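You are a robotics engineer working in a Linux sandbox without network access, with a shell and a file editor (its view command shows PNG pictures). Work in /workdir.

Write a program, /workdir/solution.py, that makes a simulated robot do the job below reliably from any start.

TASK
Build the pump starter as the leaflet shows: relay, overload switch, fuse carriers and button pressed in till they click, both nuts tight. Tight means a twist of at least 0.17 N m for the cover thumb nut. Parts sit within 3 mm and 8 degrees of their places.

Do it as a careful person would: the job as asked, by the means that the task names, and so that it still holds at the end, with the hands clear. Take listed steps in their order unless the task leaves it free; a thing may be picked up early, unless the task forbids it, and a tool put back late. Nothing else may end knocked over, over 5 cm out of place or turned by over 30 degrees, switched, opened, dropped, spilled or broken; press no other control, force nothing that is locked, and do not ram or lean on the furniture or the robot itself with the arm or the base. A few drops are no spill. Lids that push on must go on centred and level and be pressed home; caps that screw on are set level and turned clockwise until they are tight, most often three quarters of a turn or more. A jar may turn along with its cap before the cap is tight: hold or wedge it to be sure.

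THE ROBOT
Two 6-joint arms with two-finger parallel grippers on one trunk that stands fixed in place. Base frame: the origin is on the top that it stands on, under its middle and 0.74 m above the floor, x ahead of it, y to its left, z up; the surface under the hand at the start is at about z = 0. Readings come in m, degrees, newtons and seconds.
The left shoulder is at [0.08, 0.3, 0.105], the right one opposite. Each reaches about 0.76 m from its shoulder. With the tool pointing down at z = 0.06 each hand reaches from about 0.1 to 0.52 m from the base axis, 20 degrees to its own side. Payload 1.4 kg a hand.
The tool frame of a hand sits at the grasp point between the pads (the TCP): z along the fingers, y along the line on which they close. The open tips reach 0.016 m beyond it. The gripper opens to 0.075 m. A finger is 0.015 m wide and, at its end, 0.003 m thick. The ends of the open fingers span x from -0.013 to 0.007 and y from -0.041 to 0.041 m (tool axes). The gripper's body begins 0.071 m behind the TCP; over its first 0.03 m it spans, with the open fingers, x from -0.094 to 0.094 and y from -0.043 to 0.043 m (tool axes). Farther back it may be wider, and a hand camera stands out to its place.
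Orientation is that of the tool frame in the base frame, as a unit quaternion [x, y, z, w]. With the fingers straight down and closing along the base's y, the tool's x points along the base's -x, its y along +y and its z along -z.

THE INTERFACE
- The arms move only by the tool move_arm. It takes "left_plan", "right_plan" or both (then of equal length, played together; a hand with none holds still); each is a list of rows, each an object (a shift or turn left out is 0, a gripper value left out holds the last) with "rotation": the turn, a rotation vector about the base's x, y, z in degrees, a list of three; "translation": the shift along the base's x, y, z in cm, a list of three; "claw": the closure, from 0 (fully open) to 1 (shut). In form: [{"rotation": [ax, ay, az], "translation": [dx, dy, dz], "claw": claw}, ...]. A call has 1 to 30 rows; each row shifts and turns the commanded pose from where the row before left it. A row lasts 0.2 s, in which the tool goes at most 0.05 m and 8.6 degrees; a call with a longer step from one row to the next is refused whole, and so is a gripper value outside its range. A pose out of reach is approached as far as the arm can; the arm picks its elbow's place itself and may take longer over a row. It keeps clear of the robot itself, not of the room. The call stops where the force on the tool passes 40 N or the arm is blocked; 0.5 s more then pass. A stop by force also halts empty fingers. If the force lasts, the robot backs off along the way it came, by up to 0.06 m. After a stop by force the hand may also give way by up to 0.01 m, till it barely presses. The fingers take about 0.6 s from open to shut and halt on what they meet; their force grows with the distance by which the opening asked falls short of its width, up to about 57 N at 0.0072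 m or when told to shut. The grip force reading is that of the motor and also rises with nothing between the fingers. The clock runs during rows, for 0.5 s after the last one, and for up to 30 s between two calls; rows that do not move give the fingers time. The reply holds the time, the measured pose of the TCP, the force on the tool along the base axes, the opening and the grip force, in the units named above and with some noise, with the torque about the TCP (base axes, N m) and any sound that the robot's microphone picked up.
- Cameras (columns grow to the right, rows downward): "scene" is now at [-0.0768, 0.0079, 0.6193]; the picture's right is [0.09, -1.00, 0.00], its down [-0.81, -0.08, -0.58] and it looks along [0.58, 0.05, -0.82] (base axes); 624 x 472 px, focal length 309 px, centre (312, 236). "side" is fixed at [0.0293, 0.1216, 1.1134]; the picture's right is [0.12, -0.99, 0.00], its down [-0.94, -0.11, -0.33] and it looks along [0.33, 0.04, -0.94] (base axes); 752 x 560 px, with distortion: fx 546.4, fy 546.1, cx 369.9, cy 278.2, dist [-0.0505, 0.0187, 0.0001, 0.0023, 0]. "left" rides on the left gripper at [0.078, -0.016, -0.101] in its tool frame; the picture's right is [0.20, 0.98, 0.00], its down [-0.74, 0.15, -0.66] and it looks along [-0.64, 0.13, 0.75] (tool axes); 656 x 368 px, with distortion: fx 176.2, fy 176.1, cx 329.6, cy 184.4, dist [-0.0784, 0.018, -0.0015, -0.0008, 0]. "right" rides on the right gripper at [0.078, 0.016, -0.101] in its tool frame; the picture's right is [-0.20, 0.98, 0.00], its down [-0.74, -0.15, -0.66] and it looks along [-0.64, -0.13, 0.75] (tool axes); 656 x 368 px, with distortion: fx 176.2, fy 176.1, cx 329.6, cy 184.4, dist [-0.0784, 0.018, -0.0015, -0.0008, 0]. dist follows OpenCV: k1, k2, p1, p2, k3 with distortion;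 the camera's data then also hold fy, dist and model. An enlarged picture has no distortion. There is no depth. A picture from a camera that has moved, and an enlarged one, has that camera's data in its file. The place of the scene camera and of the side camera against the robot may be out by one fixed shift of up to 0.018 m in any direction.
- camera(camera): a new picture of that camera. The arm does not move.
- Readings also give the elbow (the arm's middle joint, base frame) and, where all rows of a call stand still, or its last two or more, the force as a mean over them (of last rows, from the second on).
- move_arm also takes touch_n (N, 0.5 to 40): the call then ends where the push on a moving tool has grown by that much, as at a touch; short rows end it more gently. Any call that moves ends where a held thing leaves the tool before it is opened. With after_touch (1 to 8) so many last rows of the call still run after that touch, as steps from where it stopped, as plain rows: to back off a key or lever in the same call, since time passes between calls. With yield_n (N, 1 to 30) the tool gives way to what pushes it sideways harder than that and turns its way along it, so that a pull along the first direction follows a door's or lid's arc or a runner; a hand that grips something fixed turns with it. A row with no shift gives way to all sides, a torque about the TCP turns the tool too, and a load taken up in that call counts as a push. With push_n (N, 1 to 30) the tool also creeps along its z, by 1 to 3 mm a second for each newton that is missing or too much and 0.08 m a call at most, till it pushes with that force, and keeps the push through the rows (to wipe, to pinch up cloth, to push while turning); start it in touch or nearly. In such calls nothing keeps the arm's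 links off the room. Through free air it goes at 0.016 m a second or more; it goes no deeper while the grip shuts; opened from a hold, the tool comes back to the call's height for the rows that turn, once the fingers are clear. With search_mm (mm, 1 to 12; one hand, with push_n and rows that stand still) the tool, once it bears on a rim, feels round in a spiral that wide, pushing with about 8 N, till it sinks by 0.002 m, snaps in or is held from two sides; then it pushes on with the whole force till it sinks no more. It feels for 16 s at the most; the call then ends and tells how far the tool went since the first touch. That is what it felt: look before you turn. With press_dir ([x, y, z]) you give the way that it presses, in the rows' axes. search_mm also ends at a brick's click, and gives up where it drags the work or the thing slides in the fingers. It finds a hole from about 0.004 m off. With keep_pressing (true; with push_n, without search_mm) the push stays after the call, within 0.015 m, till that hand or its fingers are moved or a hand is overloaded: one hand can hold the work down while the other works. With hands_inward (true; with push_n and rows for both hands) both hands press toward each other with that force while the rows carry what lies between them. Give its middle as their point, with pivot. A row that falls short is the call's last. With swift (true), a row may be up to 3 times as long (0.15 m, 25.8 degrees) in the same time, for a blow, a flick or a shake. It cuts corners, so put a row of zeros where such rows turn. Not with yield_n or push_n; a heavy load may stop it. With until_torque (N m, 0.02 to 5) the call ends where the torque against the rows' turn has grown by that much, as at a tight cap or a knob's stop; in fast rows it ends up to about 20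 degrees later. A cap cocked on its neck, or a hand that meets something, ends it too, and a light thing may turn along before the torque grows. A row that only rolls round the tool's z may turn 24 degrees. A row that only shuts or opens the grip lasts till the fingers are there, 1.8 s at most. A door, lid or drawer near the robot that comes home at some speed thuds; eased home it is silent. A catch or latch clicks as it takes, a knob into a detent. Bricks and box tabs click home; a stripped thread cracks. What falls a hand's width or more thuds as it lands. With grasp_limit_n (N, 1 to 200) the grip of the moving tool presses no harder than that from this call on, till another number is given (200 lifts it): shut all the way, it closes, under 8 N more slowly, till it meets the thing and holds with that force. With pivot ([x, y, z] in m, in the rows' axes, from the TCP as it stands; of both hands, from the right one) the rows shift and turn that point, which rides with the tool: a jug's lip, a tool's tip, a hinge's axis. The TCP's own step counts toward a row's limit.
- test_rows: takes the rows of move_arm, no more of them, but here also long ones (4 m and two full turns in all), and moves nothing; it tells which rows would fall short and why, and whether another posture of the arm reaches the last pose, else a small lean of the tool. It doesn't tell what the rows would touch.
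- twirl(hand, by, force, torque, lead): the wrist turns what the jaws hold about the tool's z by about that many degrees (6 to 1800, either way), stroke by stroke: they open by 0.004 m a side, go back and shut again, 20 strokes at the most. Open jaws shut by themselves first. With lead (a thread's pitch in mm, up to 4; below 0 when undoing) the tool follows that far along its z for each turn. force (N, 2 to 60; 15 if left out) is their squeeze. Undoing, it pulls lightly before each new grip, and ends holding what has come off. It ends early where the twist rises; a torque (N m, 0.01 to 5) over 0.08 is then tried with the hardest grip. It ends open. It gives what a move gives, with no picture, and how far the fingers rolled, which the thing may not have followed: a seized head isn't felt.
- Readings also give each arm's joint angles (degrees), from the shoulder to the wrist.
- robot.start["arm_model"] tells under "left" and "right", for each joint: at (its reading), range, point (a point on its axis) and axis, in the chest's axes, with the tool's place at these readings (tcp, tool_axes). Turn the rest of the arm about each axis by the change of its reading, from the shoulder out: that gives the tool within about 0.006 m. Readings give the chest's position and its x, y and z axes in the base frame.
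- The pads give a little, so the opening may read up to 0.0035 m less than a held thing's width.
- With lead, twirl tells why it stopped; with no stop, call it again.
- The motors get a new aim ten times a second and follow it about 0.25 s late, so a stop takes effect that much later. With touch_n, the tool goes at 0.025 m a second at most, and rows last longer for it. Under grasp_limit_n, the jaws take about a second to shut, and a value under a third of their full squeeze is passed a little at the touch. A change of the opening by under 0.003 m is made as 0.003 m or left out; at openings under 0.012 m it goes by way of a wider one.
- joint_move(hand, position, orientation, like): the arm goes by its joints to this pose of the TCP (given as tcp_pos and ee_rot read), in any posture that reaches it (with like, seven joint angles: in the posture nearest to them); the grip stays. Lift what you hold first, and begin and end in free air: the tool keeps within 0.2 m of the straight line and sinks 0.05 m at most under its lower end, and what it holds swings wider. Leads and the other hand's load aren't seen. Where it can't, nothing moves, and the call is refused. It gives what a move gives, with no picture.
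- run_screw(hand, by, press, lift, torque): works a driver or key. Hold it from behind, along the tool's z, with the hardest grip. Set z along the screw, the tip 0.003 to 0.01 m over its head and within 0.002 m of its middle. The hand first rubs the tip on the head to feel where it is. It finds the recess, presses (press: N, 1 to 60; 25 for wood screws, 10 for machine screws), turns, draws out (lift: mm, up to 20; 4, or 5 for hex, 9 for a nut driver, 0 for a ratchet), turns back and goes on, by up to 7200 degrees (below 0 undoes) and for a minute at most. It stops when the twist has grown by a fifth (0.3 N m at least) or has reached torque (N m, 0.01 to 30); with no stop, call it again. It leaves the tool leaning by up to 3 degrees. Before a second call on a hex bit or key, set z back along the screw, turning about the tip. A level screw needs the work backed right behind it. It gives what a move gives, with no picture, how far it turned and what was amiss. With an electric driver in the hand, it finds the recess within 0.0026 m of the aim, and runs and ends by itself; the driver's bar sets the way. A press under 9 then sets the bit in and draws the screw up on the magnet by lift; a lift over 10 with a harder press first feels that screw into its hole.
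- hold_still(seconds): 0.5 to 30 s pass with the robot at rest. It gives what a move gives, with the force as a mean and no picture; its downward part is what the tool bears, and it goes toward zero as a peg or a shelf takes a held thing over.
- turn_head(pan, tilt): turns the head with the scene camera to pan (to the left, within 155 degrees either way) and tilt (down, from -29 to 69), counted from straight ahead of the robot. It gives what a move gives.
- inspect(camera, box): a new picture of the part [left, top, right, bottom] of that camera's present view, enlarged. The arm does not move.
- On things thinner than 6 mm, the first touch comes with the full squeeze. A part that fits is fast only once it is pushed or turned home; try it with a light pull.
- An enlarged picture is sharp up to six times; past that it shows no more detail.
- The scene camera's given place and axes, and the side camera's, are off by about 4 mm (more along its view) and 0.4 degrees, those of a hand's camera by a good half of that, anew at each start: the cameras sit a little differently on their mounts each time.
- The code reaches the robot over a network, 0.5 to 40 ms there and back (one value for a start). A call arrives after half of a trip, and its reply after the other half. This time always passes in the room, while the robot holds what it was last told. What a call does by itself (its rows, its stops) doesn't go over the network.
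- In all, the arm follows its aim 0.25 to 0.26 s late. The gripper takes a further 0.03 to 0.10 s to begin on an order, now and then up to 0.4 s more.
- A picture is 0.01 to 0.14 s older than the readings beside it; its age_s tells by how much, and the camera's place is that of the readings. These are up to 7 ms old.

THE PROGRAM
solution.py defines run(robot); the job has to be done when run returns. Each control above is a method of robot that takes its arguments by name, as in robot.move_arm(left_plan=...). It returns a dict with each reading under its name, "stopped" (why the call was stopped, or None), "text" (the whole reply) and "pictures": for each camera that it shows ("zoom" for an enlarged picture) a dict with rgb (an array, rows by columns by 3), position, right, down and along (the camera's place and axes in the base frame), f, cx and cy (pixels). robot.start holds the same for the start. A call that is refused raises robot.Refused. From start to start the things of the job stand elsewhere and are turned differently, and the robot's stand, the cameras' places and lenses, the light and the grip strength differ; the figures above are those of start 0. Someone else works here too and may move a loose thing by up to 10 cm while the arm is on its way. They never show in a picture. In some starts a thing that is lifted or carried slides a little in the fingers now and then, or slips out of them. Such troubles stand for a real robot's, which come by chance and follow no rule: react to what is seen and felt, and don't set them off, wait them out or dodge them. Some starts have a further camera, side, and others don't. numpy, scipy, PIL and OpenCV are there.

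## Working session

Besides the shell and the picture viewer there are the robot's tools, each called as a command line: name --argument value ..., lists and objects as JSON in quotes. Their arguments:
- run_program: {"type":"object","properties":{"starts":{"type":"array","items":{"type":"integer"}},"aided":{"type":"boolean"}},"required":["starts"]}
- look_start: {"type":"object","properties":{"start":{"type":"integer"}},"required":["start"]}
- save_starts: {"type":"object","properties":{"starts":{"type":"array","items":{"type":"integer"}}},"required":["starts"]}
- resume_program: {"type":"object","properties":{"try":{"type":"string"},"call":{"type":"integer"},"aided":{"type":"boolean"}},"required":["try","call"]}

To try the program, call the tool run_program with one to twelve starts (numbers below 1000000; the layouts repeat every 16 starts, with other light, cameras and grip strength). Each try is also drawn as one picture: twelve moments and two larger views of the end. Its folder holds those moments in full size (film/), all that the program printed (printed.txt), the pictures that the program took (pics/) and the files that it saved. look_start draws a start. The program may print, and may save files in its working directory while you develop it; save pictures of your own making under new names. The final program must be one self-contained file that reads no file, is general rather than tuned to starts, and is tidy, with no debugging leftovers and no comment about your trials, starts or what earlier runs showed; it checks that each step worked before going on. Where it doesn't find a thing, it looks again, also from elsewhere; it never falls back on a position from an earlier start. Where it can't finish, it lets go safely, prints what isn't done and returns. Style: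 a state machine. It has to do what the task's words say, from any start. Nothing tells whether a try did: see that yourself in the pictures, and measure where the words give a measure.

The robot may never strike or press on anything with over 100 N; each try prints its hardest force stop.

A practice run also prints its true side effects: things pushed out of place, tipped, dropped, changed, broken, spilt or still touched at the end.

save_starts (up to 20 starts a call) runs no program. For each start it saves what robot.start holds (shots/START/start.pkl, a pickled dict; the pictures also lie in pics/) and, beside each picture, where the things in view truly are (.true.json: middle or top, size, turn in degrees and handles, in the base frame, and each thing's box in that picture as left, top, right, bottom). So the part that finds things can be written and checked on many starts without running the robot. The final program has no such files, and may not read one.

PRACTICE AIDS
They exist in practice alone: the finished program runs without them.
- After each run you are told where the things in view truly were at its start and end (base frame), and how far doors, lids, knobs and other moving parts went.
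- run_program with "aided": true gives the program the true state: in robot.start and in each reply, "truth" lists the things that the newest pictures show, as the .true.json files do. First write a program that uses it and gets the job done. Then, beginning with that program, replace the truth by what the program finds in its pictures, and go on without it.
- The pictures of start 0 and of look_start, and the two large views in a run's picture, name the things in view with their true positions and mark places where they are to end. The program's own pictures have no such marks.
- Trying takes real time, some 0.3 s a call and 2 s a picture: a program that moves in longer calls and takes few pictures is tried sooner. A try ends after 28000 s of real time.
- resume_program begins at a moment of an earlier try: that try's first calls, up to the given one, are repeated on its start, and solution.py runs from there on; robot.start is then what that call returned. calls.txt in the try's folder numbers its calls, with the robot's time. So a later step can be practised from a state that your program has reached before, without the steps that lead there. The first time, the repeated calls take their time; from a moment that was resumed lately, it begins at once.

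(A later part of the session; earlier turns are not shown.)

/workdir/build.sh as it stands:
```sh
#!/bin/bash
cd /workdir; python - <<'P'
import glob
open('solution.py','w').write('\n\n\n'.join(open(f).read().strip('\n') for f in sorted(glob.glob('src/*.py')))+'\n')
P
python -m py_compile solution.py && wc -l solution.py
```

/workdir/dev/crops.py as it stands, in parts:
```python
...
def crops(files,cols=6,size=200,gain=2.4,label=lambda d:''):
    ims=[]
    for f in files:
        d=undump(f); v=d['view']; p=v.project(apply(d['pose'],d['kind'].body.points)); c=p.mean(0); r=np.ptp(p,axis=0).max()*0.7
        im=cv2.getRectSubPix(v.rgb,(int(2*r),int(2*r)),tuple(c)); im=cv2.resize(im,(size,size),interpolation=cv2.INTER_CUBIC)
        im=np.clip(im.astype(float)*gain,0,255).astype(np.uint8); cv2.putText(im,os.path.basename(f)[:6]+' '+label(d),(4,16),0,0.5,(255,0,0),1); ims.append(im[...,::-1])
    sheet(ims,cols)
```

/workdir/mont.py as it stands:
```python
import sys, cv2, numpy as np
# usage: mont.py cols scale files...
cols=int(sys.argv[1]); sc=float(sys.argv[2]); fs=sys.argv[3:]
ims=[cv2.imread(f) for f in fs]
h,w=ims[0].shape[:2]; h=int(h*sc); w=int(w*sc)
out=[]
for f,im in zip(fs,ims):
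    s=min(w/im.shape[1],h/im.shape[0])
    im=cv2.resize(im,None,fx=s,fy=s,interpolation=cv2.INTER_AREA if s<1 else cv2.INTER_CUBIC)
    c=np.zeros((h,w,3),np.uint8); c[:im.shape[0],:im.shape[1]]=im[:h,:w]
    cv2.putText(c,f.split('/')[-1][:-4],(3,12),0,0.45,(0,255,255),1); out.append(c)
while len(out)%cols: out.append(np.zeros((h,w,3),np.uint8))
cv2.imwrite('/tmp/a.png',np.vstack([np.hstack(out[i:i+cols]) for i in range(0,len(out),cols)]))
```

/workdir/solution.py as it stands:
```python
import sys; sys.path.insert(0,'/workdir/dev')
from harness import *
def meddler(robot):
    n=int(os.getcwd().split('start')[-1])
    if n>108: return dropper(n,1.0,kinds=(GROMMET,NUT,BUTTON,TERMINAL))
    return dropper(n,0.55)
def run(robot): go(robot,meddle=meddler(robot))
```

```bash
cd /workdir; sed -n '/\[822\]/,/\[900\]/p' runs/043_start108/printed.txt | cut -c1-200 | head -80; ls runs/043_start108/pics | grep -E '^0?(83[0-2]|85[4-6]|91[89]|13[6-9])' | head -40; ls runs/043_start108 | head -30
```

```text
[822] 2210s CHOOSE button 
[822] 2221s APPROACH button right cost 41 final False tilt 114
 #823 r n1 [0 0 0] [0.5066666666666666] {'grasp_limit_n': 200} -> t1478 [-138.8 -499.8  180.6] F [-1.63, -1.66, 1.63] T [0.02, -0.02, -0.02] g37.0/0  
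 #824 l n30 [-111.5  764.3  -37.2]   -> t1485 [155.  632.6 189.3] F [2.1, 4.8, 2.3] T [0.0, -0.02, 0.04] g27.7/0  
 #825 l n14 [-293.9 -134.    -7.5]   -> t1488 [-142.   497.   181.6] F [-1.1, 1.6, 0.4] T [0.06, 0.0, -0.02] g27.7/0  
 #826 r n30 [602.9 117.8 -37.5]   -> t1495 [ 462.9 -381.4  141.5] F [-1.2, 0.4, -2.1] T [-0.01, -0.05, 0.01] g37.0/0  
 #827 r n9 [110.3 151.8 -53.6]   -> t1498 [ 570.3 -229.8   91.4] F [-4.2, -3.1, 0.3] T [0.01, 0.04, -0.03] g37.0/0  
      fit 0830_7_butto 0.32 [ 2.86 -0.21  0.45 10.36 -0.13 -0.03] 
[832] 2249s CHOOSE button 
[832] 2249s LOOK_ROUND button 
 #833 r n30 [-618.9 -357.7   85.7]   -> t1506 [ -46.  -589.6  174.2] F [-3.3, -8.2, 5.0] T [0.06, -0.1, 0.1] g37.0/0  
 #834 r n7 [-90.7  89.4   5. ]   -> t1508 [-137.4 -500.   178.8] F [-1.8, -1.9, 1.5] T [-0.02, 0.01, 0.04] g37.0/0  
 #835 turn_head r n0   {'pan': -17.3, 'tilt': 57.1} -> t1510 [-137.2 -500.1  178.7] F [-1.3, -1.7, 1.0] T [-0.01, 0.02, -0.02] g37.0/0  
 #838 turn_head r n0   {'pan': 17.7, 'tilt': 57.1} -> t1511 [-137.2 -500.1  178.7] F [-0.8, -1.3, 0.8] T [-0.03, 0.0, 0.04] g37.0/0  
 #842 turn_head r n0   {'pan': -52.3, 'tilt': 57.1} -> t1514 [-137.2 -500.   178.7] F [-1.3, -1.2, 1.4] T [0.0, 0.02, 0.03] g37.0/0  
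 #845 turn_head r n0   {'pan': -17.3, 'tilt': 39.1} -> t1516 [-137.2 -500.   178.7] F [-2.3, -1.4, 1.0] T [0.02, 0.08, 0.03] g37.0/0  
[848] 2271s CHOOSE button 
[848] 2287s APPROACH button right cost 43 final False tilt 122
 #849 r n1 [0 0 0] [0.5066666666666666] {'grasp_limit_n': 200} -> t1528 [-137.  -499.9  178.7] F [-1.23, -0.89, 0.97] T [0.02, 0.03, 0.04] g37.0/0  
 #850 r n30 [678.7 129.2   8.9]   -> t1534 [ 540.5 -366.9  188.1] F [11.6, -0.1, 6.0] T [-0.03, 0.09, -0.03] g37.0/0  
 #851 r n9 [ 32.8 148.2 -99.7]   -> t1537 [ 574.7 -220.2   89.7] F [-14.5, -5.0, -5.3] T [0.13, -0.09, -0.02] g37.0/0  
      fit 0854_8_butto 0.52 [-1.75  0.42 -1.8  -0.73  0.22 -0.04] 
[856] 2304s CHOOSE button 
[856] 2304s LOOK_ROUND button 
 #857 r n30 [-518.1 -422.6  121.1]   -> t1545 [  56.1 -644.4  209.1] F [1.3, -5.1, 3.2] T [-0.01, 0.05, -0.07] g37.0/0  
 #858 r n11 [-195.8  145.4  -28.1]   -> t1548 [-139.9 -498.5  180.3] F [-1.8, -3.5, 4.1] T [0.03, -0.02, -0.09] g37.0/0  
 #859 turn_head r n0   {'pan': -17.3, 'tilt': 57.1} -> t1549 [-139.6 -498.6  180.4] F [-1.1, -2.1, 1.5] T [0.0, 0.02, -0.04] g37.0/0  
 #862 turn_head r n0   {'pan': 17.7, 'tilt': 57.1} -> t1551 [-139.5 -498.5  180.4] F [-0.9, -1.7, 0.8] T [-0.01, 0.02, -0.03] g37.0/0  
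 #866 turn_head r n0   {'pan': -52.3, 'tilt': 57.1} -> t1553 [-139.5 -498.5  180.3] F [-1.9, -1.7, 2.3] T [0.02, 0.04, -0.02] g37.0/0  
 #869 turn_head r n0   {'pan': -17.3, 'tilt': 39.1} -> t1555 [-139.5 -498.5  180.3] F [-2.0, -1.0, 1.1] T [0.02, 0.05, -0.03] g37.0/0  
[872] 2323s CHOOSE button 
[872] 2335s APPROACH button right cost 46 final False tilt 58
 #873 r n1 [0 0 0] [0.5066666666666666] {'grasp_limit_n': 200} -> t1563 [-139.4 -498.3  180.3] F [-0.8, -0.98, 0.94] T [0.0, -0.01, -0.02] g37.0/0  
 #874 r n30 [680.1 127.3   6.7]   -> t1570 [ 538.1 -370.3  189.1] F [-9.5, -0.9, -5.0] T [0.02, -0.03, 0.07] g37.0/0  
 #875 r n9 [ 32.7 148.8 -98.4]   -> t1572 [ 572.8 -221.2   92.3] F [-0.9, 0.0, 1.0] T [0.01, 0.02, -0.03] g37.0/0  
      fit 0878_9_butto 0.45 [-1.35 -0.33  1.    0.48  0.06 -0.03] 
[880] 2352s CHOOSE button 
[880] 2352s LOOK_ROUND button 
 #881 r n30 [-535.  -417.5  112.7]   -> t1581 [  37.  -640.6  200.3] F [-0.8, -7.0, 5.2] T [0.07, -0.02, 0.12] g37.0/0  
 #882 r n10 [-176.6  140.4  -22.5]   -> t1583 [-139.9 -500.6  179.3] F [0.8, 0.0, -0.4] T [0.0, 0.07, -0.02] g37.0/0  
 #883 turn_head r n0   {'pan': -17.3, 'tilt': 57.1} -> t1585 [-139.9 -500.6  179.3] F [1.2, -0.1, -0.5] T [0.03, 0.05, -0.04] g37.0/0  
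 #886 turn_head r n0   {'pan': 17.7, 'tilt': 57.1} -> t1586 [-139.9 -500.6  179.3] F [0.5, 0.3, -0.6] T [0.02, 0.05, -0.06] g37.0/0  
[889] 2367s CHOOSE button 
[889] 2378s APPROACH button right cost 36 final False tilt 114
 #890 r n1 [0 0 0] [0.41333333333333333] {'grasp_limit_n': 200} -> t1598 [-139.7 -500.9  179.4] F [-0.15, -0.96, 0.45] T [-0.01, 0.0, -0.06] g44.0/0  
 #891 r n30 [684.8 162.9   9.6]   -> t1605 [ 548.2 -334.2  192.4] F [5.5, -0.8, 1.8] T [0.02, 0.05, 0.07] g44.0/0  
 #892 r n8 [  22.3  114.2 -100.5]   -> t1607 [ 568.2 -221.7   94. ] F [1.8, 0.3, 0.9] T [-0.02, 0.03, -0.01] g44.0/0  
      fit 0895_0_butto 0.52 [ 0.39 -0.24  0.23  2.51  0.04  0.03] 
[897] 2397s CHOOSE button 
[897] 2397s LOOK_ROUND button 
 #898 r n30 [-657.6 -335.8   91.1]   -> t1616 [ -89.3 -558.4  179.2] F [-0.1, -2.4, 1.4] T [-0.02, 0.01, -0.11] g44.0/0  
 #899 r n4 [-49.6  59.2  -2.4]   -> t1617 [-138.1 -498.3  177. ] F [-0.6, -1.3, 0.5] T [-0.02, 0.02, 0.0] g44.0/0  
 #900 turn_head r n0   {'pan': -17.3, 'tilt': 57.1} -> t1618 [-138.1 -498.3  177. ] F [-1.1, -1.7, 0.9] T [-0.03, 0.01, -0.03] g44.0/0  
 #903 turn_head r n0   {'pan': 17.7, 'tilt': 57.1} -> t1620 [-138.1 -498.3  177. ] F [-0.2, -2.1, 1.2] T [0.03, 0.01, -0.02] g44.0/0  
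 #907 turn_head r n0   {'pan': -52.3, 'tilt': 57.1} -> t1623 [-138.1 -498.3  177. ] F [-0.9, -1.1, 0.1] T [-0.01, 0.02, -0.05] g44.0/0  
 #910 turn_head r n0   {'pan': -17.3, 'tilt': 39.1} -> t1625 [-138.1 -498.2  177. ] F [-1.5, -0.4, 1.3] T [0.01, 0.05, -0.05] g44.0/0  
[913] 2416s CHOOSE button 
[913] 2428s APPROACH button right cost 30 final False tilt 37
 #914 r n1 [0 0 0] [0.41333333333333333] {'grasp_limit_n': 200} -> t1638 [-138.  -498.1  177. ] F [-0.65, -1.35, 0.13] T [0.01, 0.02, -0.05] g44.0/0  
 #915 r n30 [680.3 129.3  -5.5]   -> t1644 [ 543.1 -367.8  171.3] F [-8.1, -1.7, -4.5] T [0.05, -0.02, 0.09] g44.0/0  
 #916 r n9 [ 23.9 151.5 -91.3]   -> t1647 [ 568.4 -217.4   85.2] F [4.8, 1.9, 0.0] T [0.04, -0.08, 0.01] g44.0/0  
      fit 0919_1_butto 0.40 [-1.67  0.24  2.68 -2.76 -0.13  0.1 ] 
[921] 2446s CHOOSE button 
[921] 2446s LOOK_ROUND button 
 #922 r n30 [-557.6 -425.8   89.1]   -> t1654 [   9.4 -644.9  170.8] F [0.5, -2.6, 1.7] T [-0.03, 0.02, -0.08] g44.0/0  
 #923 r n10 [-151.1  143.5   11.2]   -> t1657 [-142.8 -500.9  180.3] F [1.1, 0.2, -1.7] T [0.02, 0.02, -0.03] g44.0/0  
 #924 turn_head r n0   {'pan': -17.3, 'tilt': 57.1} -> t1658 [-142.7 -501.   180.3] F [0.9, -0.7, -0.3] T [0.01, 0.07, -0.02] g44.0/0  
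 #927 turn_head r n0   {'pan': 17.7, 'tilt': 57.1} -> t1660 [-142.7 -501.   180.3] F [-0.7, -0.7, 0.7] T [0.0, 0.05, -0.01] g44.0/0  
 #931 turn_head r n0   {'pan': -52.3, 'tilt': 57.1} -> t1662 [-142.  -500.6  180.4] F [-2.7, -2.3, 2.1] T [0.06, -0.03, -0.03] g44.0/0  
 #934 turn_head r n0   {'pan': -17.3, 'tilt': 39.1} -> t1664 [-142.1 -500.4  180.5] F [0.2, -0.3, -0.6] T [0.03, 0.01, -0.01] g44.0/0  
 #937 turn_head r n0   {'pan': -17.3, 'tilt': 68} -> t1666 [-142.1 -500.4  180.5] F [0.8, -0.5, -0.4] T [0.02, 0.06, -0.05] g44.0/0  
 #941 l n30 [ 626.5 -213.6  -15.1]   -> t1673 [484.  285.3 168.2] F [-8.0, 0.3, -5.2] T [0.01, -0.09, -0.03] g27.7/0  
 #942 l n14 [-196.5 -407.3    6.1]   -> t1677 [ 289.1 -121.7  174.7] F [-6.9, 8.1, -5.0] T [-0.1, -0.11, 0.09] g27.7/0  
[944] 2479s CHOOSE button 
[944] 2491s APPROACH button right cost 53 final False tilt 114
 #945 r n1 [0 0 0] [0.5066666666666666] {'grasp_limit_n': 200} -> t1690 [-142.2 -500.5  181. ] F [1.34, 1.37, -2.2] T [-0.03, 0.01, 0.03] g37.0/0  
 #946 l n30 [-145.7  754.1   -3.7]   -> t1697 [144.  630.1 170.1] F [0.4, -3.9, -3.3] T [0.06, -0.06, -0.02] g27.7/0  
 #947 l n14 [-283.6 -134.9   11.3]   -> t1701 [-140.   496.8  178.5] F [-0.4, 1.0, -1.8] T [0.06, 0.03, 0.0] g27.7/0  
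 #948 r n30 [644.2  28.4 -14.1]   -> t1707 [ 500.2 -471.5  167.5] F [-10.0, 0.6, -4.7] T [-0.01, -0.09, -0.06] g37.0/0  
 #949 r n12 [  72.2  244.5 -100.6]   -> t1710 [ 574.5 -226.1   68.8] F [-2.6, -1.2, -0.3] T [0.03, -0.03, 0.02] g37.0/0  
1360_zoom.json
1360_zoom.png
1361_right.json
1361_right.png
1362_zoom.json
1362_zoom.png
1365_scene.json
1365_scene.png
1366_zoom.json
1366_zoom.png
1368_right.json
1368_right.png
1369_scene.json
1369_scene.png
1370_zoom.json
1370_zoom.png
1374_right.json
1374_right.png
1375_zoom.json
1375_zoom.png
1376_zoom.json
1376_zoom.png
1377_right.json
1377_right.png
1378_zoom.json
1378_zoom.png
1381_scene.json
1381_scene.png
1382_zoom.json
1382_zoom.png
1386_right.json
1386_right.png
1387_zoom.json
1387_zoom.png
1388_zoom.json
1388_zoom.png
1389_right.json
1389_right.png
1390_zoom.json
1390_zoom.png
calls.txt
film
film.png
fits
pics
printed.txt
solution.py
st
```

```bash
cd /workdir; cat src/h_bench.py
```

```text
# --------------------------------------------------------------------------------------------
# The bench: where everything is, and safe ways between
# --------------------------------------------------------------------------------------------

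TUCKED = np.array([0.0, -10, 100, 86, 90, 0])
PARKED = np.array([-135.0, 10, 80, 86, 90, 0])
LEVERS = np.array([10, 10, 8, 5.5, 4, 2.5])  # mm that the hand may move for a degree of each joint
STAND_CLOUD = STAND.cloud(10)
LIMB_CLOUDS = {link: limb.cloud(25) for link, limb in LIMBS.items()}
BACK_WALL = np.array([(x, 200, z) for x in range(-900, 900, 40) for z in range(0, 500, 40)], float)
BACKDROP = Body([block((-900, 900), (-900, 900), (200, 210), (150, 150, 150))], 100, relief=0.0)
SURE, CLEAR = 0.55, 0.72
HOVER = (55, 45, 32)


def joint_room(joints):
    """How many degrees a posture is from the nearest limit or from a straight elbow."""
    room = np.minimum(joints - LOWEST, HIGHEST - joints).min(-1)
    return np.nan_to_num(np.minimum(room, (joints[..., 2] - 24) / 2), nan=-1.0)


def arm_room(arm, joints, gap, cloud, enough):
    """The room, up to enough, that an arm has in a posture: from a cloud, and from the robot itself.

    The robot keeps clear of itself anyway, so the last of the berth that is given to it counts little.
    """
    if not np.isfinite(joints).all():
        return -np.inf
    chain = arm.links(joints)
    pieces = arm.hand(chain[-1], gap) + [(LIMBS[2], chain[2]), (LIMBS[3], chain[3])]
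    own = own_room(arm.side, joints, enough / 1.5)
    return clearance(pieces, cloud, min(enough, max(1.5 * own, 1.5 + 0.15 * own)))


def tucked(joints):
    return np.r_[joints[0], TUCKED[1:5], np.clip(joints[5], -60, 60)]


class Bench:
    """What is known of the things and the robot, and the means of finding out more."""

    def __init__(self, robot, kinds):
        self.head = Head(robot)
        self.arms = [Arm(robot, side) for side in SIGN]
        self.housing, self.leaflet = Thing(HOUSING), Thing(LEAFLET)
        self.parts = [Thing(kind) for kind in kinds]
        self.mat_outline = None
        self.random = np.random.default_rng(0)

    def standing(self, without=None):
        """The things whose places are known and which aren't in a hand."""
        carried = [arm.held for arm in self.arms]
        return [thing for thing in (self.housing, self.leaflet, *self.parts)
                if thing.pose is not None and thing is not without and thing not in carried]

    def loose(self):
        return [part for part in self.parts if not part.fitted and all(part is not arm.held for arm in self.arms)]

    def robot_scene(self):
        return [(STAND, np.eye(4))] + [piece for arm in self.arms for piece in arm.scene()]

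    def scene(self, without=None):
        """Everything that a picture may show, as (body, pose)."""
        carried = [(arm.held.kind.body, arm.tool @ arm.grip) for arm in self.arms if arm.held not in (None, without)]
        return self.robot_scene() + carried + [(thing.kind.body, thing.pose)
                                               for thing in self.standing(without) if thing.known]

    def obstacles(self, arm, without=None, alone=False):
        """Points on everything that this arm must not touch; alone leaves the other arm out."""
        clouds = [STAND_CLOUD] + [apply(thing.pose, thing.kind.cloud) for thing in self.standing(without)]
        if self.leaflet.known:
            clouds.append(apply(self.leaflet.pose, BACK_WALL))
        for other in self.arms:
            if other is not arm and not alone:
                chain = other.links(other.joints)
                clouds += [apply(chain[link], cloud) for link, cloud in LIMB_CLOUDS.items()]
                clouds += [apply(pose, body.points) for body, pose in other.hand(other.tool, other.gap)]
        return np.vstack(clouds)

    # Moving

    def room(self, arm, joints, cloud):
        """How far the arm and its load are, in this posture, from the cloud and the mat."""
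        chain = arm.links(joints)
        load = [(arm.held.kind.body, chain[-1] @ arm.grip)] if arm.held else []
        room = min(70.0, altitude(arm.hand(chain[-1], arm.gap) + load))
        room = clearance(load, np.vstack([cloud, apply(chain[1], LIMB_CLOUDS[1])]), room) if load else room
        return arm_room(arm, joints, arm.gap, cloud, room)

    def waypoints(self, arm, end):
        """Postures that may lead away from this one: straight up, lifted back, drawn in, at random."""
        tool = arm.links(end)[-1]
        above = [end, *arm.joints_for(np.array([shift(z=rise) @ tool for rise in (25, 55, 90)]))]
        lifted = [posture - (0, back, 0, 0, 0, 0) for posture in above for back in (0, 12, 28)]
        near = end - (0, 12, 0, 0, 0, 0) + self.random.normal(size=(30, 6)) * (10, 10, 12, 16, 14, 20)
        drawn_in = tucked(end) - [(0, 0, 0, 0, 0, 0), (0, 15, 15, 0, 0, 0), (0, 20, 30, 20, 0, 0)]
        return [*lifted[1:], *drawn_in, *near]

    def way(self, arm, goal, berth, widening):
        """The shortest list of postures to the goal on which the room widens up to berth, or None."""
        cloud, nodes = self.obstacles(arm), [arm.joints, goal]
        ends = [(arm.links(end)[-1][:3, 3], self.room(arm, end, cloud)) for end in nodes]
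        nodes = np.array(nodes + [via for end in nodes for via in self.waypoints(arm, end) if joint_room(via) > 2])
        lengths = np.abs(nodes[:, None] - nodes) @ LEVERS + 150
        failures = np.zeros(len(nodes))

        @functools.cache
        def room_at(a, b, share):
            joints = nodes[a] + share * (nodes[b] - nodes[a])
            here = arm.links(joints)[-1][:3, 3]
            needed = min(berth, *(min(0.8 * room, room - 1.5) + widening * norm(here - end) for end, room in ends))
            return self.room(arm, joints, cloud), needed

        def clear(a, b):
            for node in (a, b):
                if np.less(*room_at(node, node, 0.0)):
                    lengths[node] = lengths[:, node] = np.inf
            share = 0.0
            while share < 1 and np.isfinite(lengths[a, b]):
                room, needed = room_at(a, b, share)
                if room < needed:
                    lengths[a, b] = lengths[b, a] = np.inf
                    failures[[a, b]] += 1
                share += max(room - needed / 2, 6) / (lengths[a, b] - 149)
            return np.isfinite(lengths[a, b])

        for _ in range(250):
            costs = lengths + 100 * failures * (np.arange(len(nodes)) > 1)
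            onward, path = dijkstra(costs, indices=1, return_predecessors=True)[1], [0]
            if onward[0] < 0:
                break
            while path[-1] != 1:
                path.append(onward[path[-1]])
            if all(clear(*sorted(pair)) for pair in zip(path, path[1:])):
                return nodes[path[1:]]
        return None

    def travel(self, arm, goal, berth=28.0):
        """Takes the arm to a posture by a way on which it touches nothing."""
        for other in self.arms:
            if other is not arm and goal is not PARKED:
                self.park(other)
        if self.room(arm, goal, self.obstacles(arm)) < 0:
            raise Setback(f"something is where the {arm.side} arm is to go")
        for share, widening in ((1.0, 0.15), (0.75, 0.08), (0.55, 0.04)):
            postures = self.way(arm, goal, berth * share, widening)
            if postures is not None:
                return arm.sweep(postures)
        raise Setback(f"there is no free way for the {arm.side} arm")

    def hover(self, arm, tool, heights):
        """Takes the tool over a pose, to the first of these heights that is well within reach and free."""
        postures = arm.joints_for(np.array([shift(z=height) @ tool for height in heights]))
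        cloud = self.obstacles(arm, alone=True)
        room = [min(joint_room(joints), 6, self.room(arm, joints, cloud) + 1) if joint_room(joints) > 0 else 0
                for joints in postures]
        if max(room) < 1:
            raise Setback("a pose is out of reach")
        self.travel(arm, postures[np.argmax(room)])

    def rise(self, arm):
        """Lifts the hand straight up, as far as it can, if it is close to anything."""
        for height in HOVER if self.room(arm, arm.joints, self.obstacles(arm)) < 20 else ():
            if joint_room(arm.joints_for(shift(z=height) @ arm.tool)) > 1:
                return arm.move(shift(z=height) @ arm.tool, 10)

    def park(self, arm):
        if np.abs(arm.joints - PARKED).max() > 8:
            self.travel(arm, PARKED)

    def swing_back(self, arm):
        """Parks an arm before anything is known: it is drawn in first, and turns on the spot."""
        arm.sweep([tucked(arm.joints), tucked(PARKED), PARKED])

    # The housing, and the cameras' and arms' errors

    def find_housing(self):
        view, others = self.head.picture(), self.robot_scene()
        for spot in spots(view, hue_picture(view, others), HOUSING):
            zoom = self.head.close_up(spot, 150)
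            pose = recognise(zoom, HOUSING, spot, zoom.among(others), HOUSING.rests)[1]
            if pose is not None:
                found = fit([zoom], HOUSING.body, pose, freedoms(pose, (5, 5, 15), (1, 1, 2)), others, (8, 4, 3))
                if found.score > 0.6:
                    self.housing.place(shift(*found.pose[:2, 3]) @ rz(heading(found.pose[:3, 0])))
                    self.head.correct(found.pose, self.housing.pose)
                    return True
        return False

    def find_surroundings(self):
        """Finds the leaflet and how far the mat goes."""
        view, others = self.head.picture(), self.scene(self.leaflet)
        hue_of = hue_picture(view, others)
        score, pose = find_leaflet(view, hue_of, self.housing.pose)
        if score > 0.6:
            self.leaflet.place(fit([view], LEAFLET.body, pose, on_mat(pose, 10), others, (5, 3)).pose)
        mat, points = from_above(view, hue_of == MAT_HUE, 0.0, 0.0)
        self.mat_outline = ConvexHull(points[cv2.erode(mat, np.ones((7, 7))) > 0][:, :2]).equations

    @property
    def landmark(self):
        """The thing by which the hands find their places: the housing, or the cover that hides it."""
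        return next((part for part in self.parts if part.kind is COVER and part.fitted), self.housing)

    def landmark_in(self, view, wide=False):
        """Fits the landmark in a view; wide if the camera may be several degrees off."""
        landmark = self.landmark
        body = HOUSING.body if landmark is self.housing else COVER.outline
        pose, middle = landmark.pose, apply(landmark.pose, (0, 0, 20))
        built = [thing for thing in self.standing(landmark) if thing.fitted or thing is self.housing]
        attached = [(thing.kind.body, inv(pose) @ thing.pose) for thing in built]
        others = view.among([(other, place) for other, place in self.scene(landmark)
                             if all(place is not thing.pose for thing in built)])
        scale = view.focal[0] / view.depth(middle)
        if wide:
            guesses = []
            for roll in range(-9, 10, 3):
                sight = middle - view.pose[:3, 3]
                rolled = shift(*middle) @ turn(sight / norm(sight) * roll) @ shift(*-middle) @ pose
                pixels, score = slide(view, body, rolled, int(view.focal[0] * 0.16), others)
                guesses.append((score, swing(view, middle, pixels) @ rolled))
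            pose = max(guesses, key=lambda guess: guess[0])[1]
        doubt = 2.0 if wide else 0.35
        twists = freedoms(view.pose, turns=[doubt / 2] * 3) + freedoms(pose @ shift(z=20), [4 * doubt] * 3, [doubt] * 3)
        reaches = [int(scale * size) + 3 for size in ((9, 5, 2, 0) if wide else (4, 1.5, 0))]
        return fit([view], body, pose, twists, others, reaches, attached)

    def sight_landmark(self, arm, wide=False, learn=False):
        """Corrects an arm's pose by a close-up of the landmark; gives the view, if it is there."""
        landmark = self.landmark
        bounds = ((-100, 100), (-66, 66), (0, 45)) if landmark is self.housing else zip(COVER.body.low, COVER.body.high)
        view = arm.close_up(apply(landmark.pose, list(itertools.product(*bounds))), 45 if wide else 5)
        found = self.landmark_in(view, wide)
        if found.score < 0.6 and not wide:
            wider = self.landmark_in(view, True)
            found = wider if wider.score > found.score + 0.08 and wider.count > 400 else found
        if found.score < 0.55 or found.count < 150:
            return None
        arm.correct(found.pose, landmark.pose, learn and found.count > 600 and landmark is self.housing)
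        view.pose = arm.pose
        return view

    def find_mount(self, arm):
        """Measures where the hand's camera sits, from its picture of the fingers."""
        fingers = Body([Solid(apply(pose, solid.points), solid.colour)
                        for body, pose in fingers_at(np.eye(4), arm.gap) for solid in body.solids])
        view = arm.close_up(apply(arm.tool, [(0, y, z) for y in (-45, 45) for z in (-25, TIP)]), 8)
        behind, scale = [(BACKDROP, arm.tool)], view.focal[0] / view.depth(arm.tool[:3, 3])
        pixels = slide(view, fingers, arm.tool, int(10 * scale), behind)[0]
        start = shift(*view.pose[:3, :2] @ pixels / scale) @ arm.tool
        twists = freedoms(arm.pose, (3, 3, 3), (0.2, 0.2, 0.2))
        found = fit([view], fingers, start, twists, behind, (int(3 * scale), 8, 4, 3))
        if found.score > SURE:
            arm.mount = inv(found.pose) @ arm.pose
        return found.score > SURE

    def viewpoints(self, arm, count):
        """Postures, as unlike as can be, from which the hand's camera sees the housing."""
        middle = apply(self.housing.pose, (0, 0, 20))
        facing = -SIGN[arm.side] * heading(middle - shoulder(arm.side))
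        low, high = (facing - 45, -30, 50, -50, 45, -100), (facing + 45, 55, 140, 45, 135, 100)
        joints = self.random.uniform(low, high, (6000, 6))
        joints[:, 3] += 180 - joints[:, 1] - joints[:, 2]
        cameras = arm.links(joints)[-1] @ arm.mount
        x, y, depth = (inv(cameras) @ (*middle, 1)).T[:3]
        good = ((joint_room(joints) > 10) & (np.abs(x) < 0.6 * depth) & (y > -0.5 * depth) & (y < -0.05 * depth)
                & (depth > 170) & (depth < 340) & (cameras[:, 2, 3] > 0.65 * norm([x, y, depth], axis=0)))
        cloud = self.obstacles(arm, alone=True)
        joints = np.array([q for q in joints[good][:150] if self.room(arm, q, cloud) > 50]).reshape(-1, 6)
        scaled = joints * (2, 2, 1.5, 1, 1.3, 0.6)
        apart = 1 / (1 + norm(joints[:, 3:] - (70, 90, 0), axis=1))
        for k in range(min(count, len(joints))):
            chosen = apart.argmax()
            yield joints[chosen]
            apart = np.minimum(apart if k else np.inf, norm(scaled - scaled[chosen], axis=1))

    def calibrate(self, arm):
        """Learns the arm's errors by looking at the housing from several postures."""
        mounted = self.find_mount(arm)
        for joints in self.viewpoints(arm, 12):
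            self.travel(arm, joints, berth=45)
            mounted = mounted or self.find_mount(arm)
            if mounted:
                self.sight_landmark(arm, wide=True, learn=True)
                arm.forget_local()
            if len(arm.model.sightings) >= 6:
                break
        return arm.model.ready

    # The loose parts

    def identify(self, part, view, spot):
        """Tells whether the part is at a spot. To lie otherwise than before, it must fit clearly better so."""
        kind, others = part.kind, view.among(self.scene(part))
        usual = kind.laid_out if part.pose is None else settled(kind, shift(*-part.pose[:3, 3]) @ part.pose)
        merit, pose = recognise(view, kind, spot, others, [usual])
        belief = 0.6 * (abs(usual[2, 2]) > 0.9)
        if part.tumbled:
            other = recognise(view, kind, spot, others, [rest for rest in kind.rests if norm(rest[2] - usual[2]) > 0.5])
            if other[0] > max(merit, SURE) + 0.08:
                merit, pose = other
            belief = 0.0
        if merit > SURE:
            part.belief = belief
            part.place(oriented(part, view, pose, others))
        return part.known

    def search(self, camera):
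        """Checks the loose parts against a new picture and looks in it for those that are missing."""
        view, zooms = camera.picture(), {}
        for part in self.loose():
            if part.known and agreement(view, part.kind, part.pose, self.scene(part)) < 0.3:
                part.lose()
        missing = [part for part in self.loose() if not part.known]
        for part in sorted(missing, key=lambda part: (part.tumbled, part.kind.hue == NO_HUE)):
            for spot in filter(self.is_on_mat, spots(view, hue_picture(view, self.scene()), part.kind)):
                key = (*(spot[:2] // 12), part.kind is COVER)
                if key not in zooms:
                    zooms[key] = camera.close_up(spot, part.kind.surround)
                if self.identify(part, zooms[key], spot):
                    break

    def is_on_mat(self, point, margin=-25.0):
        return (self.mat_outline @ (*point[:2], 1)).max() < -margin

    def is_taken(self, pose, part):
        """Whether another thing stands where this part would in this pose."""
        clouds = [apply(thing.pose, thing.kind.cloud) for thing in self.standing(part)]
        return clearance([(part.kind.body, pose)], np.vstack(clouds)) < 8

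    def sight_part(self, arm, part):
        """Measures a loose part and its neighbours from close by, and the hand's height by it."""
        kind, pose = part.kind, part.pose
        view = arm.close_up(pose[:3, 3], kind.radius + 30)
        others = view.among(self.scene(part))
        scale = view.focal[0] / view.depth(pose[:3, 3])
        pose = swing(view, pose[:3, 3], slide(view, kind.body, pose, int(9 * scale), others)[0]) @ pose
        pose = shift(*pose[:3, 3]) @ shift(*-part.pose[:3, 3]) @ part.pose
        merit, pose = refit(view, part, pose, freedoms(shift(*pose[:3, 3]), (4, 4, 1.5), (0.4, 0.4, 6)), others)
        if merit < SURE:
            return False
        resting = settled(kind, pose)
        arm.set_local(shift(z=resting[2, 3] - pose[2, 3]) @ arm.local)
        part.place(resting)
        part.tumbled, view.pose = False, arm.pose
        for other in self.loose():
            if other is not part and other.known and norm(other.pose[:2, 3] - resting[:2, 3]) < other.kind.radius + 70:
                merit, pose = refit(view, other, other.pose, on_mat(other.pose, 4), view.among(self.scene(other)))
                if merit > SURE:
                    other.place(settled(other.kind, pose))
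        return True

    def examine(self, arm, part):
        """Measures a loose part, and recognises it anew if it may have tumbled; tells whether it is there."""
        if part.tumbled or not self.sight_part(arm, part):
            part.tumbled, spot = True, part.pose[:3, 3]
            self.identify(part, arm.close_up(spot, part.kind.surround), spot)
            if not self.sight_part(arm, part):
                part.lose()
                self.search(arm)
                return False
        return True

    def load_in(self, view, arm, grip, doubt, pivot):
        """The merit and the grip of the held part in a view; it may have slid by doubt and turned by pivot."""
        kind = arm.held.kind
        pose = arm.tool @ squared(kind, grip)
        pads = frame(*arm.tool[:3, :3].T, apply(pose, Z * kind.handle[1]))
        twists = freedoms(pads, (doubt, 0.4, doubt), (0.4, pivot, 0.4))
        twists += freedoms(pose, turns=(0, 0, doubt)) if kind is COVER else []
        merit, pose = refit(view, arm.held, pose, twists, view.among(self.scene(arm.held)), doubt)
        return merit, inv(arm.tool) @ pose

    def sight_load(self, arm):
        """Measures how the part sits in the fingers; tells whether it can be made out there.

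        A fit that has it turned must be clearly the better one. Where it hasn't moved in the
        picture, the clearest measurement so far stays.
        """
        kind = arm.held.kind
        view = arm.close_up(apply(arm.tool @ arm.grip, kind.body.points), 9)
        others = view.among(self.scene(arm.held))
        merit, grip = self.load_in(view, arm, arm.grip, 3, 1.0 if kind.round else 4.0)
        bar = merit + 0.03
        for pitch in (0, 10, -10, 22, -22):
            if merit < CLEAR or pitch == 0 and kind.round:
                pose = arm.tool @ ry(pitch) @ arm.grip
                reach = int(12 * view.focal[0] / view.depth(pose[:3, 3]))
                pixels = slide(view, kind.outline, pose, reach, others)[0]
                other = self.load_in(view, arm, inv(arm.tool) @ swing(view, pose[:3, 3], pixels) @ pose, 4, 8)
                if other[0] > max(bar + norm(turn_between(arm.grip, other[1])) / 150, merit):
                    merit, grip = other
        if not arm.held.belief and merit > 0.45 and is_inverted(view, kind, arm.tool @ grip, others):
            merit, grip = self.load_in(view, arm, grip @ rx(180), 6, 1.0)
        before, after = (view.project(apply(arm.tool @ pose, kind.body.points)) for pose in (arm.grip, grip))
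        moved = norm(after - before, axis=1).max() * view.depth(arm.tool[:3, 3]) / view.focal[0]
        if merit > SURE and (moved > 0.6 or merit > arm.grip_merit):
            arm.grip, arm.grip_merit = grip, merit
        return merit > SURE

    def sight_stud(self, arm, seat):
        """A nut's seat, set right by where the dark ring under its stud's tip is seen."""
        (radius, height), middle = STUD_RING, seat[:3, 3]
        view = arm.close_up(middle + height * Z, 14)
        outward = fan(heading(view.pose[:3, 3] - middle) + np.linspace(-75, 75, 15))
        shifts = pixel_grid((-5, -5), (5.1, 5.1), 0.2).reshape(-1, 2) @ np.eye(2, 3)
        ring = middle + height * Z + shifts[:, None] + radius * outward
        cone, dark, shank = (view.sample(view.project(points))[..., 0]
                             for points in (ring + 0.7 * Z - 0.6 * outward, ring, ring - 1.1 * Z + 0.1 * outward))
        scores = np.tanh((np.minimum(cone, shank) - dark) / 0.4).mean(1)
        return shift(*shifts[scores.argmax()]) @ seat if scores.max() > 0.3 else seat

    def sight_fitted(self, camera, part, doubt):
        """The merit and the pose of a part that is meant to be upright where it was left."""
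        view = camera.close_up(apply(part.pose, part.kind.body.points), 12)
        twists = freedoms(part.pose, doubt, (2.5, 2.5, 0) if part.kind is NUT else (1.5, 1.5, 1))
        return refit(view, part, part.pose, twists, view.among(self.scene(part)))
```

```bash
cd /workdir; ls runs/043_start108/fits | grep butto | head -50 | tr '\n' ' '; cat dev/crops.py; grep -n "^def \|^class " src/f_search.py
```

```text
0790_4_butto.jpg 0790_4_butto.pkl 0795_5_butto.jpg 0795_5_butto.pkl 0795_6_butto.jpg 0795_6_butto.pkl 0830_7_butto.jpg 0830_7_butto.pkl 0854_8_butto.jpg 0854_8_butto.pkl 0878_9_butto.jpg 0878_9_butto.pkl 0895_0_butto.jpg 0895_0_butto.pkl 0919_1_butto.jpg 0919_1_butto.pkl 0952_2_butto.jpg 0952_2_butto.pkl 0995_3_butto.jpg 0995_3_butto.pkl 1035_4_butto.jpg 1035_4_butto.pkl 1059_5_butto.jpg 1059_5_butto.pkl 1109_6_butto.jpg 1109_6_butto.pkl 1123_7_butto.jpg 1123_7_butto.pkl 1138_8_butto.jpg 1138_8_butto.pkl 1152_9_butto.jpg 1152_9_butto.pkl 1164_0_butto.jpg 1164_0_butto.pkl 1176_1_butto.jpg 1176_1_butto.pkl 1188_2_butto.jpg 1188_2_butto.pkl 1200_3_butto.jpg 1200_3_butto.pkl 1212_4_butto.jpg 1212_4_butto.pkl 1228_5_butto.jpg 1228_5_butto.pkl 1240_6_butto.jpg 1240_6_butto.pkl 1252_7_butto.jpg 1252_7_butto.pkl 1264_8_butto.jpg 1264_8_butto.pkl from harness import *
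def crops(files,cols=6,size=200,gain=2.4,label=lambda d:''):
    ims=[]
    for f in files:
        d=undump(f); v=d['view']; p=v.project(apply(d['pose'],d['kind'].body.points)); c=p.mean(0); r=np.ptp(p,axis=0).max()*0.7
        im=cv2.getRectSubPix(v.rgb,(int(2*r),int(2*r)),tuple(c)); im=cv2.resize(im,(size,size),interpolation=cv2.INTER_CUBIC)
        im=np.clip(im.astype(float)*gain,0,255).astype(np.uint8); cv2.putText(im,os.path.basename(f)[:6]+' '+label(d),(4,16),0,0.5,(255,0,0),1); ims.append(im[...,::-1])
    sheet(ims,cols)
8:def mat_tone(view):
15:def hues(tones, mat):
24:def pixel_grid(low, high, step):
29:def hue_picture(view, scene):
39:def from_above(view, image, height, outside):
48:def spots(view, hue_of, kind, most=5):
61:def pixels_round(view, kind, pose, count):
68:def agreement(view, kind, pose, others):
86:def matched(edges):
91:def mark_evidence(view, kind, pose, others):
104:def oriented(part, view, pose, others):
113:def has_inverted_outline(view, kind, pose, others):
123:def shows_wrong_end(view, kind, pose):
133:def is_inverted(view, kind, pose, others):
140:def on_mat(pose, doubt=8.0):
145:def judge(view, kind, found, others):
153:def settled(kind, pose):
162:def squared(kind, grip):
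171:def refit(view, part, pose, twists, others, reach=4.0):
182:def recognise(view, kind, spot, others, rests):
205:def find_leaflet(view, hue_of, housing):
```

```bash
cd /workdir/dev; export OMP_NUM_THREADS=1 OPENBLAS_NUM_THREADS=1; python - <<'P'
from crops import *
import glob
fs=sorted(glob.glob('/workdir/runs/043_start108/fits/*butto.pkl'))[3:15]
crops(fs,6,200,1.8)
P
cd ..; sed -n 140,204p src/f_search.py; grep -n "BUTTON" src/*.py
```

```text
def on_mat(pose, doubt=8.0):
    """The freedoms of a thing that lies on the mat."""
    return freedoms(shift(*pose[:3, 3]), (doubt, doubt, 0.7), (0, 0, doubt))


def judge(view, kind, found, others):
    """One number for how good a fit is; above 0.6 or so it is the thing."""
    score = found.score
    if kind is NUT and score:
        score = (score + matched(Edges(view, NUT_IN_SHADOW, found.pose, others))) / 2
    return score * min(1.0, np.nan_to_num(agreement(view, kind, found.pose, others)) + 0.25)


def settled(kind, pose):
    """The pose in which a thing rests on the mat on the side that is lowest in this pose."""
    axis = np.abs(pose[2, :3]).argmax()
    up = pose[:3, axis] * np.sign(pose[2, axis])
    if kind.round and axis < 2:
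        up = Z - pose[:3, 2] * pose[2, 2]
    return shift(z=kind.half[axis] - pose[2, 3]) @ aligned(pose, up, Z)


def squared(kind, grip):
    """The pose in the tool's frame that a thing takes when the pads close on it."""
    if kind.round or kind is COVER:
        grip = aligned(grip, grip[:3, 2], grip[:3, 2] * (1, 0, 1))
        return shift(y=-apply(grip, Z * kind.handle[1])[1]) @ grip
    axis = np.abs(grip[1, :3]).argmax()
    return shift(y=-grip[1, 3]) @ aligned(grip, grip[:3, axis], Y * np.sign(grip[1, axis]))


def refit(view, part, pose, twists, others, reach=4.0):
    """The merit and pose of a part that is within reach of a pose."""
    kind, scale = part.kind, view.focal[0] / view.depth(pose[:3, 3])
    found = fit([view], kind.outline, pose, twists, others, [int(scale * size) + 3 for size in (reach, reach / 3, 0)])
    if kind.marked and judge(view, kind, found, others) > 0.45:
        pose = oriented(part, view, found.pose, others)
        if pose is not found.pose:
            found = fit([view], kind.outline, pose, twists, others, (4, 3))
    return judge(view, kind, found, others), found.pose


def recognise(view, kind, spot, others, rests):
    """The best way for a thing of this kind to lie near the spot: merit and pose."""
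    scale = view.focal[0] / view.depth(spot)
    reach, guesses = int(scale * (10 + kind.radius / 5)), []
    for rest in rests:
        upright = abs(rest[2, 2]) > 0.9
        count = 1 if kind.round and upright else 36 if kind is HOUSING or not upright else 18
        for yaw in 10 * np.arange(count):
            pose = shift(*spot[:2]) @ rz(yaw) @ rest
            pixels, score = slide(view, kind.body, pose, reach, others)
            pose[:3, 3] = view.on_level([view.project(pose[:3, 3]) + pixels], pose[2, 3])[0]
            guesses.append((score, pose))
    best = 0.0, None
    for _, pose in sorted(guesses, key=lambda guess: -guess[0])[:5]:
        found = fit([view], kind.body, pose, on_mat(pose), others, (int(3 + scale * kind.radius / 9), 5, 3))
        for option in [found] + ([fit([view], kind.body, found.pose @ rx(180), on_mat(pose), others, (4, 3))]
                                 if kind.marked else []):
            merit = judge(view, kind, option, others)
            if merit > best[0] and abs(option.pose[2, 2] - pose[2, 2]) < 0.5:
                best = merit, option.pose
    return best


src/c_models.py:130:BUTTON = Kind("button", [lathe([(13, -8), (14, -7), (14, 6.3), (12, 8)], RED)], (14, 14, 8), RED_HUE,
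src/c_models.py:158:         Step(BUTTON, (0, 0, COVER_TOP + 15.8), 8.2, 25, "click")]
src/f_search.py:137:    return kind in (NUT, BUTTON) and shows_wrong_end(view, kind, pose)
```

View /tmp/a.png

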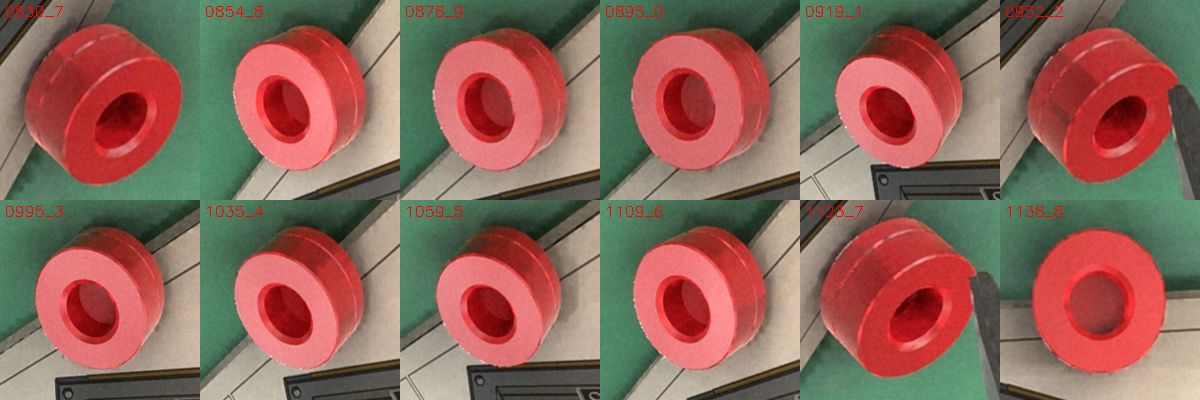

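```bash
cd /workdir; cd runs/043_start108/fits; python /workdir/mont.py 6 0.5 0830_7_butto.jpg 0854_8_butto.jpg 0878_9_butto.jpg 0895_0_butto.jpg 0952_2_butto.jpg 1138_8_butto.jpg; cd /workdir; sed -n 60,100p src/c_models.py; sed -n 125,135p src/c_models.py; tail -5 runs/043_start108/printed.txt | cut -c1-300
```

```text
def grommet_solids():
    cheeks = [block((-13, 13), (side * 2.05, side * 6.1), (-11.45, 11.45), BLACK, BEVEL) for side in (-1, 1)]
    return cheeks + [block((-CORE[0], CORE[0]), (-3.5, 3.5), (CORE[2], 11.4), BLACK, 0.6)]


def cover_solids():
    return [block((-78, 78), (-53, 53), (-20.2, 20), GREY, 0.4),
            lathe([(25.9, 0), (25.9, 20 + FILM)], YELLOW, sides=36),
            lathe([(17.9, 20), (17.9, 34.8), (16.9, 35.8)], GREY, sides=36),
            lathe([(5.8, 35.8 - FILM), (5.8, 43.3), (5.4, 43.7)], DARK, sides=16),
            block((-35.1, 35.1), (-53 - FILM, 53 + FILM), (-12.7, 11.3), BLUE),
            *(lathe([(4, 0), (4, 20 + FILM)], HOLE, (stud, 0), 16) for stud in STUDS)]


def nut_solids():
    return [lathe([(11.77, -2.8), (11.77, 7.9), (11.17, 8.5)], BLACK, sides=36), lathe([(7.5, -8.5), (7.5, 0)], BLACK),
            lathe([(11.17, 0), (11.17, 8.5 + FILM)], (72, 72, 80), sides=36),
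            lathe([(3.3, 0), (3.3, 8.5 + 2 * FILM)], HOLE, sides=16)]


def leaflet_solids():
    def sheet(low, high, colour):
        return Solid(apply(shift(z=3) @ rx(-30), list(itertools.product((-210, 210), (0, 6), (low, high)))), colour)

    return [sheet(0, 110, (200, 198, 185)), sheet(110, 302, None)]


class Kind:
    """A sort of thing. Its frame is upright, in the middle of its main piece of these half sizes.

    patch: the height and size of the patch of its hue by which it is spotted. marked: a label, a
    knob or screws tell its top. lying: it is laid out on its side. handle: the half sizes and the
    height of the piece to grip, of which the fingers take bite.
    """

    def __init__(self, name, solids, half, hue, round_=False, marked=False, lying=False, spacing=1.0,
                 patch=None, handle=None, bite=15.0, squeeze=45.0):
        self.name, self.body, self.half = name, Body(solids, spacing), np.array(half, float)
        self.outline = Body(solids, 0.7 * spacing, relief=0.0)
CAPACITOR = Kind("capacitor", capacitor_solids(), (15, 15, 27.3), NO_HUE, round_=True, patch=(40, 15), bite=19)
GROMMET = Kind("grommet", grommet_solids(), (13, 6, 11.5), NO_HUE, bite=12, squeeze=25)
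COVER = Kind("cover", cover_solids(), (78, 53, 20), YELLOW_HUE, spacing=2.0, patch=(40, 24),
             handle=((17.9, 17.9, 7.9), 27.9), bite=12.3)
NUT = Kind("thumb nut", nut_solids(), (12, 12, 8.5), NO_HUE, round_=True, bite=11.5)
BUTTON = Kind("button", [lathe([(13, -8), (14, -7), (14, 6.3), (12, 8)], RED)], (14, 14, 8), RED_HUE,
              round_=True, bite=11)
NUT_IN_SHADOW = Body(nut_solids()[:2], 0.7, relief=0.0)
STUD_RING = 2.7, 5.3  # the radius of the dark ring under a stud's tip, and its height over the nut's seat


Not done: button.
[1396] 4323s LET_GO [] 
[1396] 4323s FINISH [] 
END 4323s calls 1396
                                                                                                                                                                                                                                                                                                            
```

View /tmp/a.png

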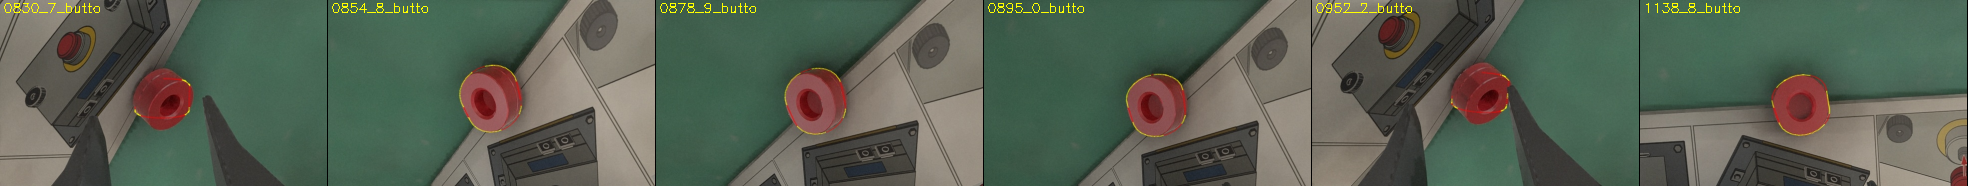

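```bash
cd /workdir; ./build.sh; awk 'length>120{print FILENAME": "FNR": "length}' solution.py; cp solution.py keep/solution_044.py; python -m pyflakes solution.py 2>&1 | head; grep -n "open(" solution.py | grep -v "arm.open\|self.open\|def open" | head
```

```text
2412 solution.py
python3.13: No module named pyflakes
```

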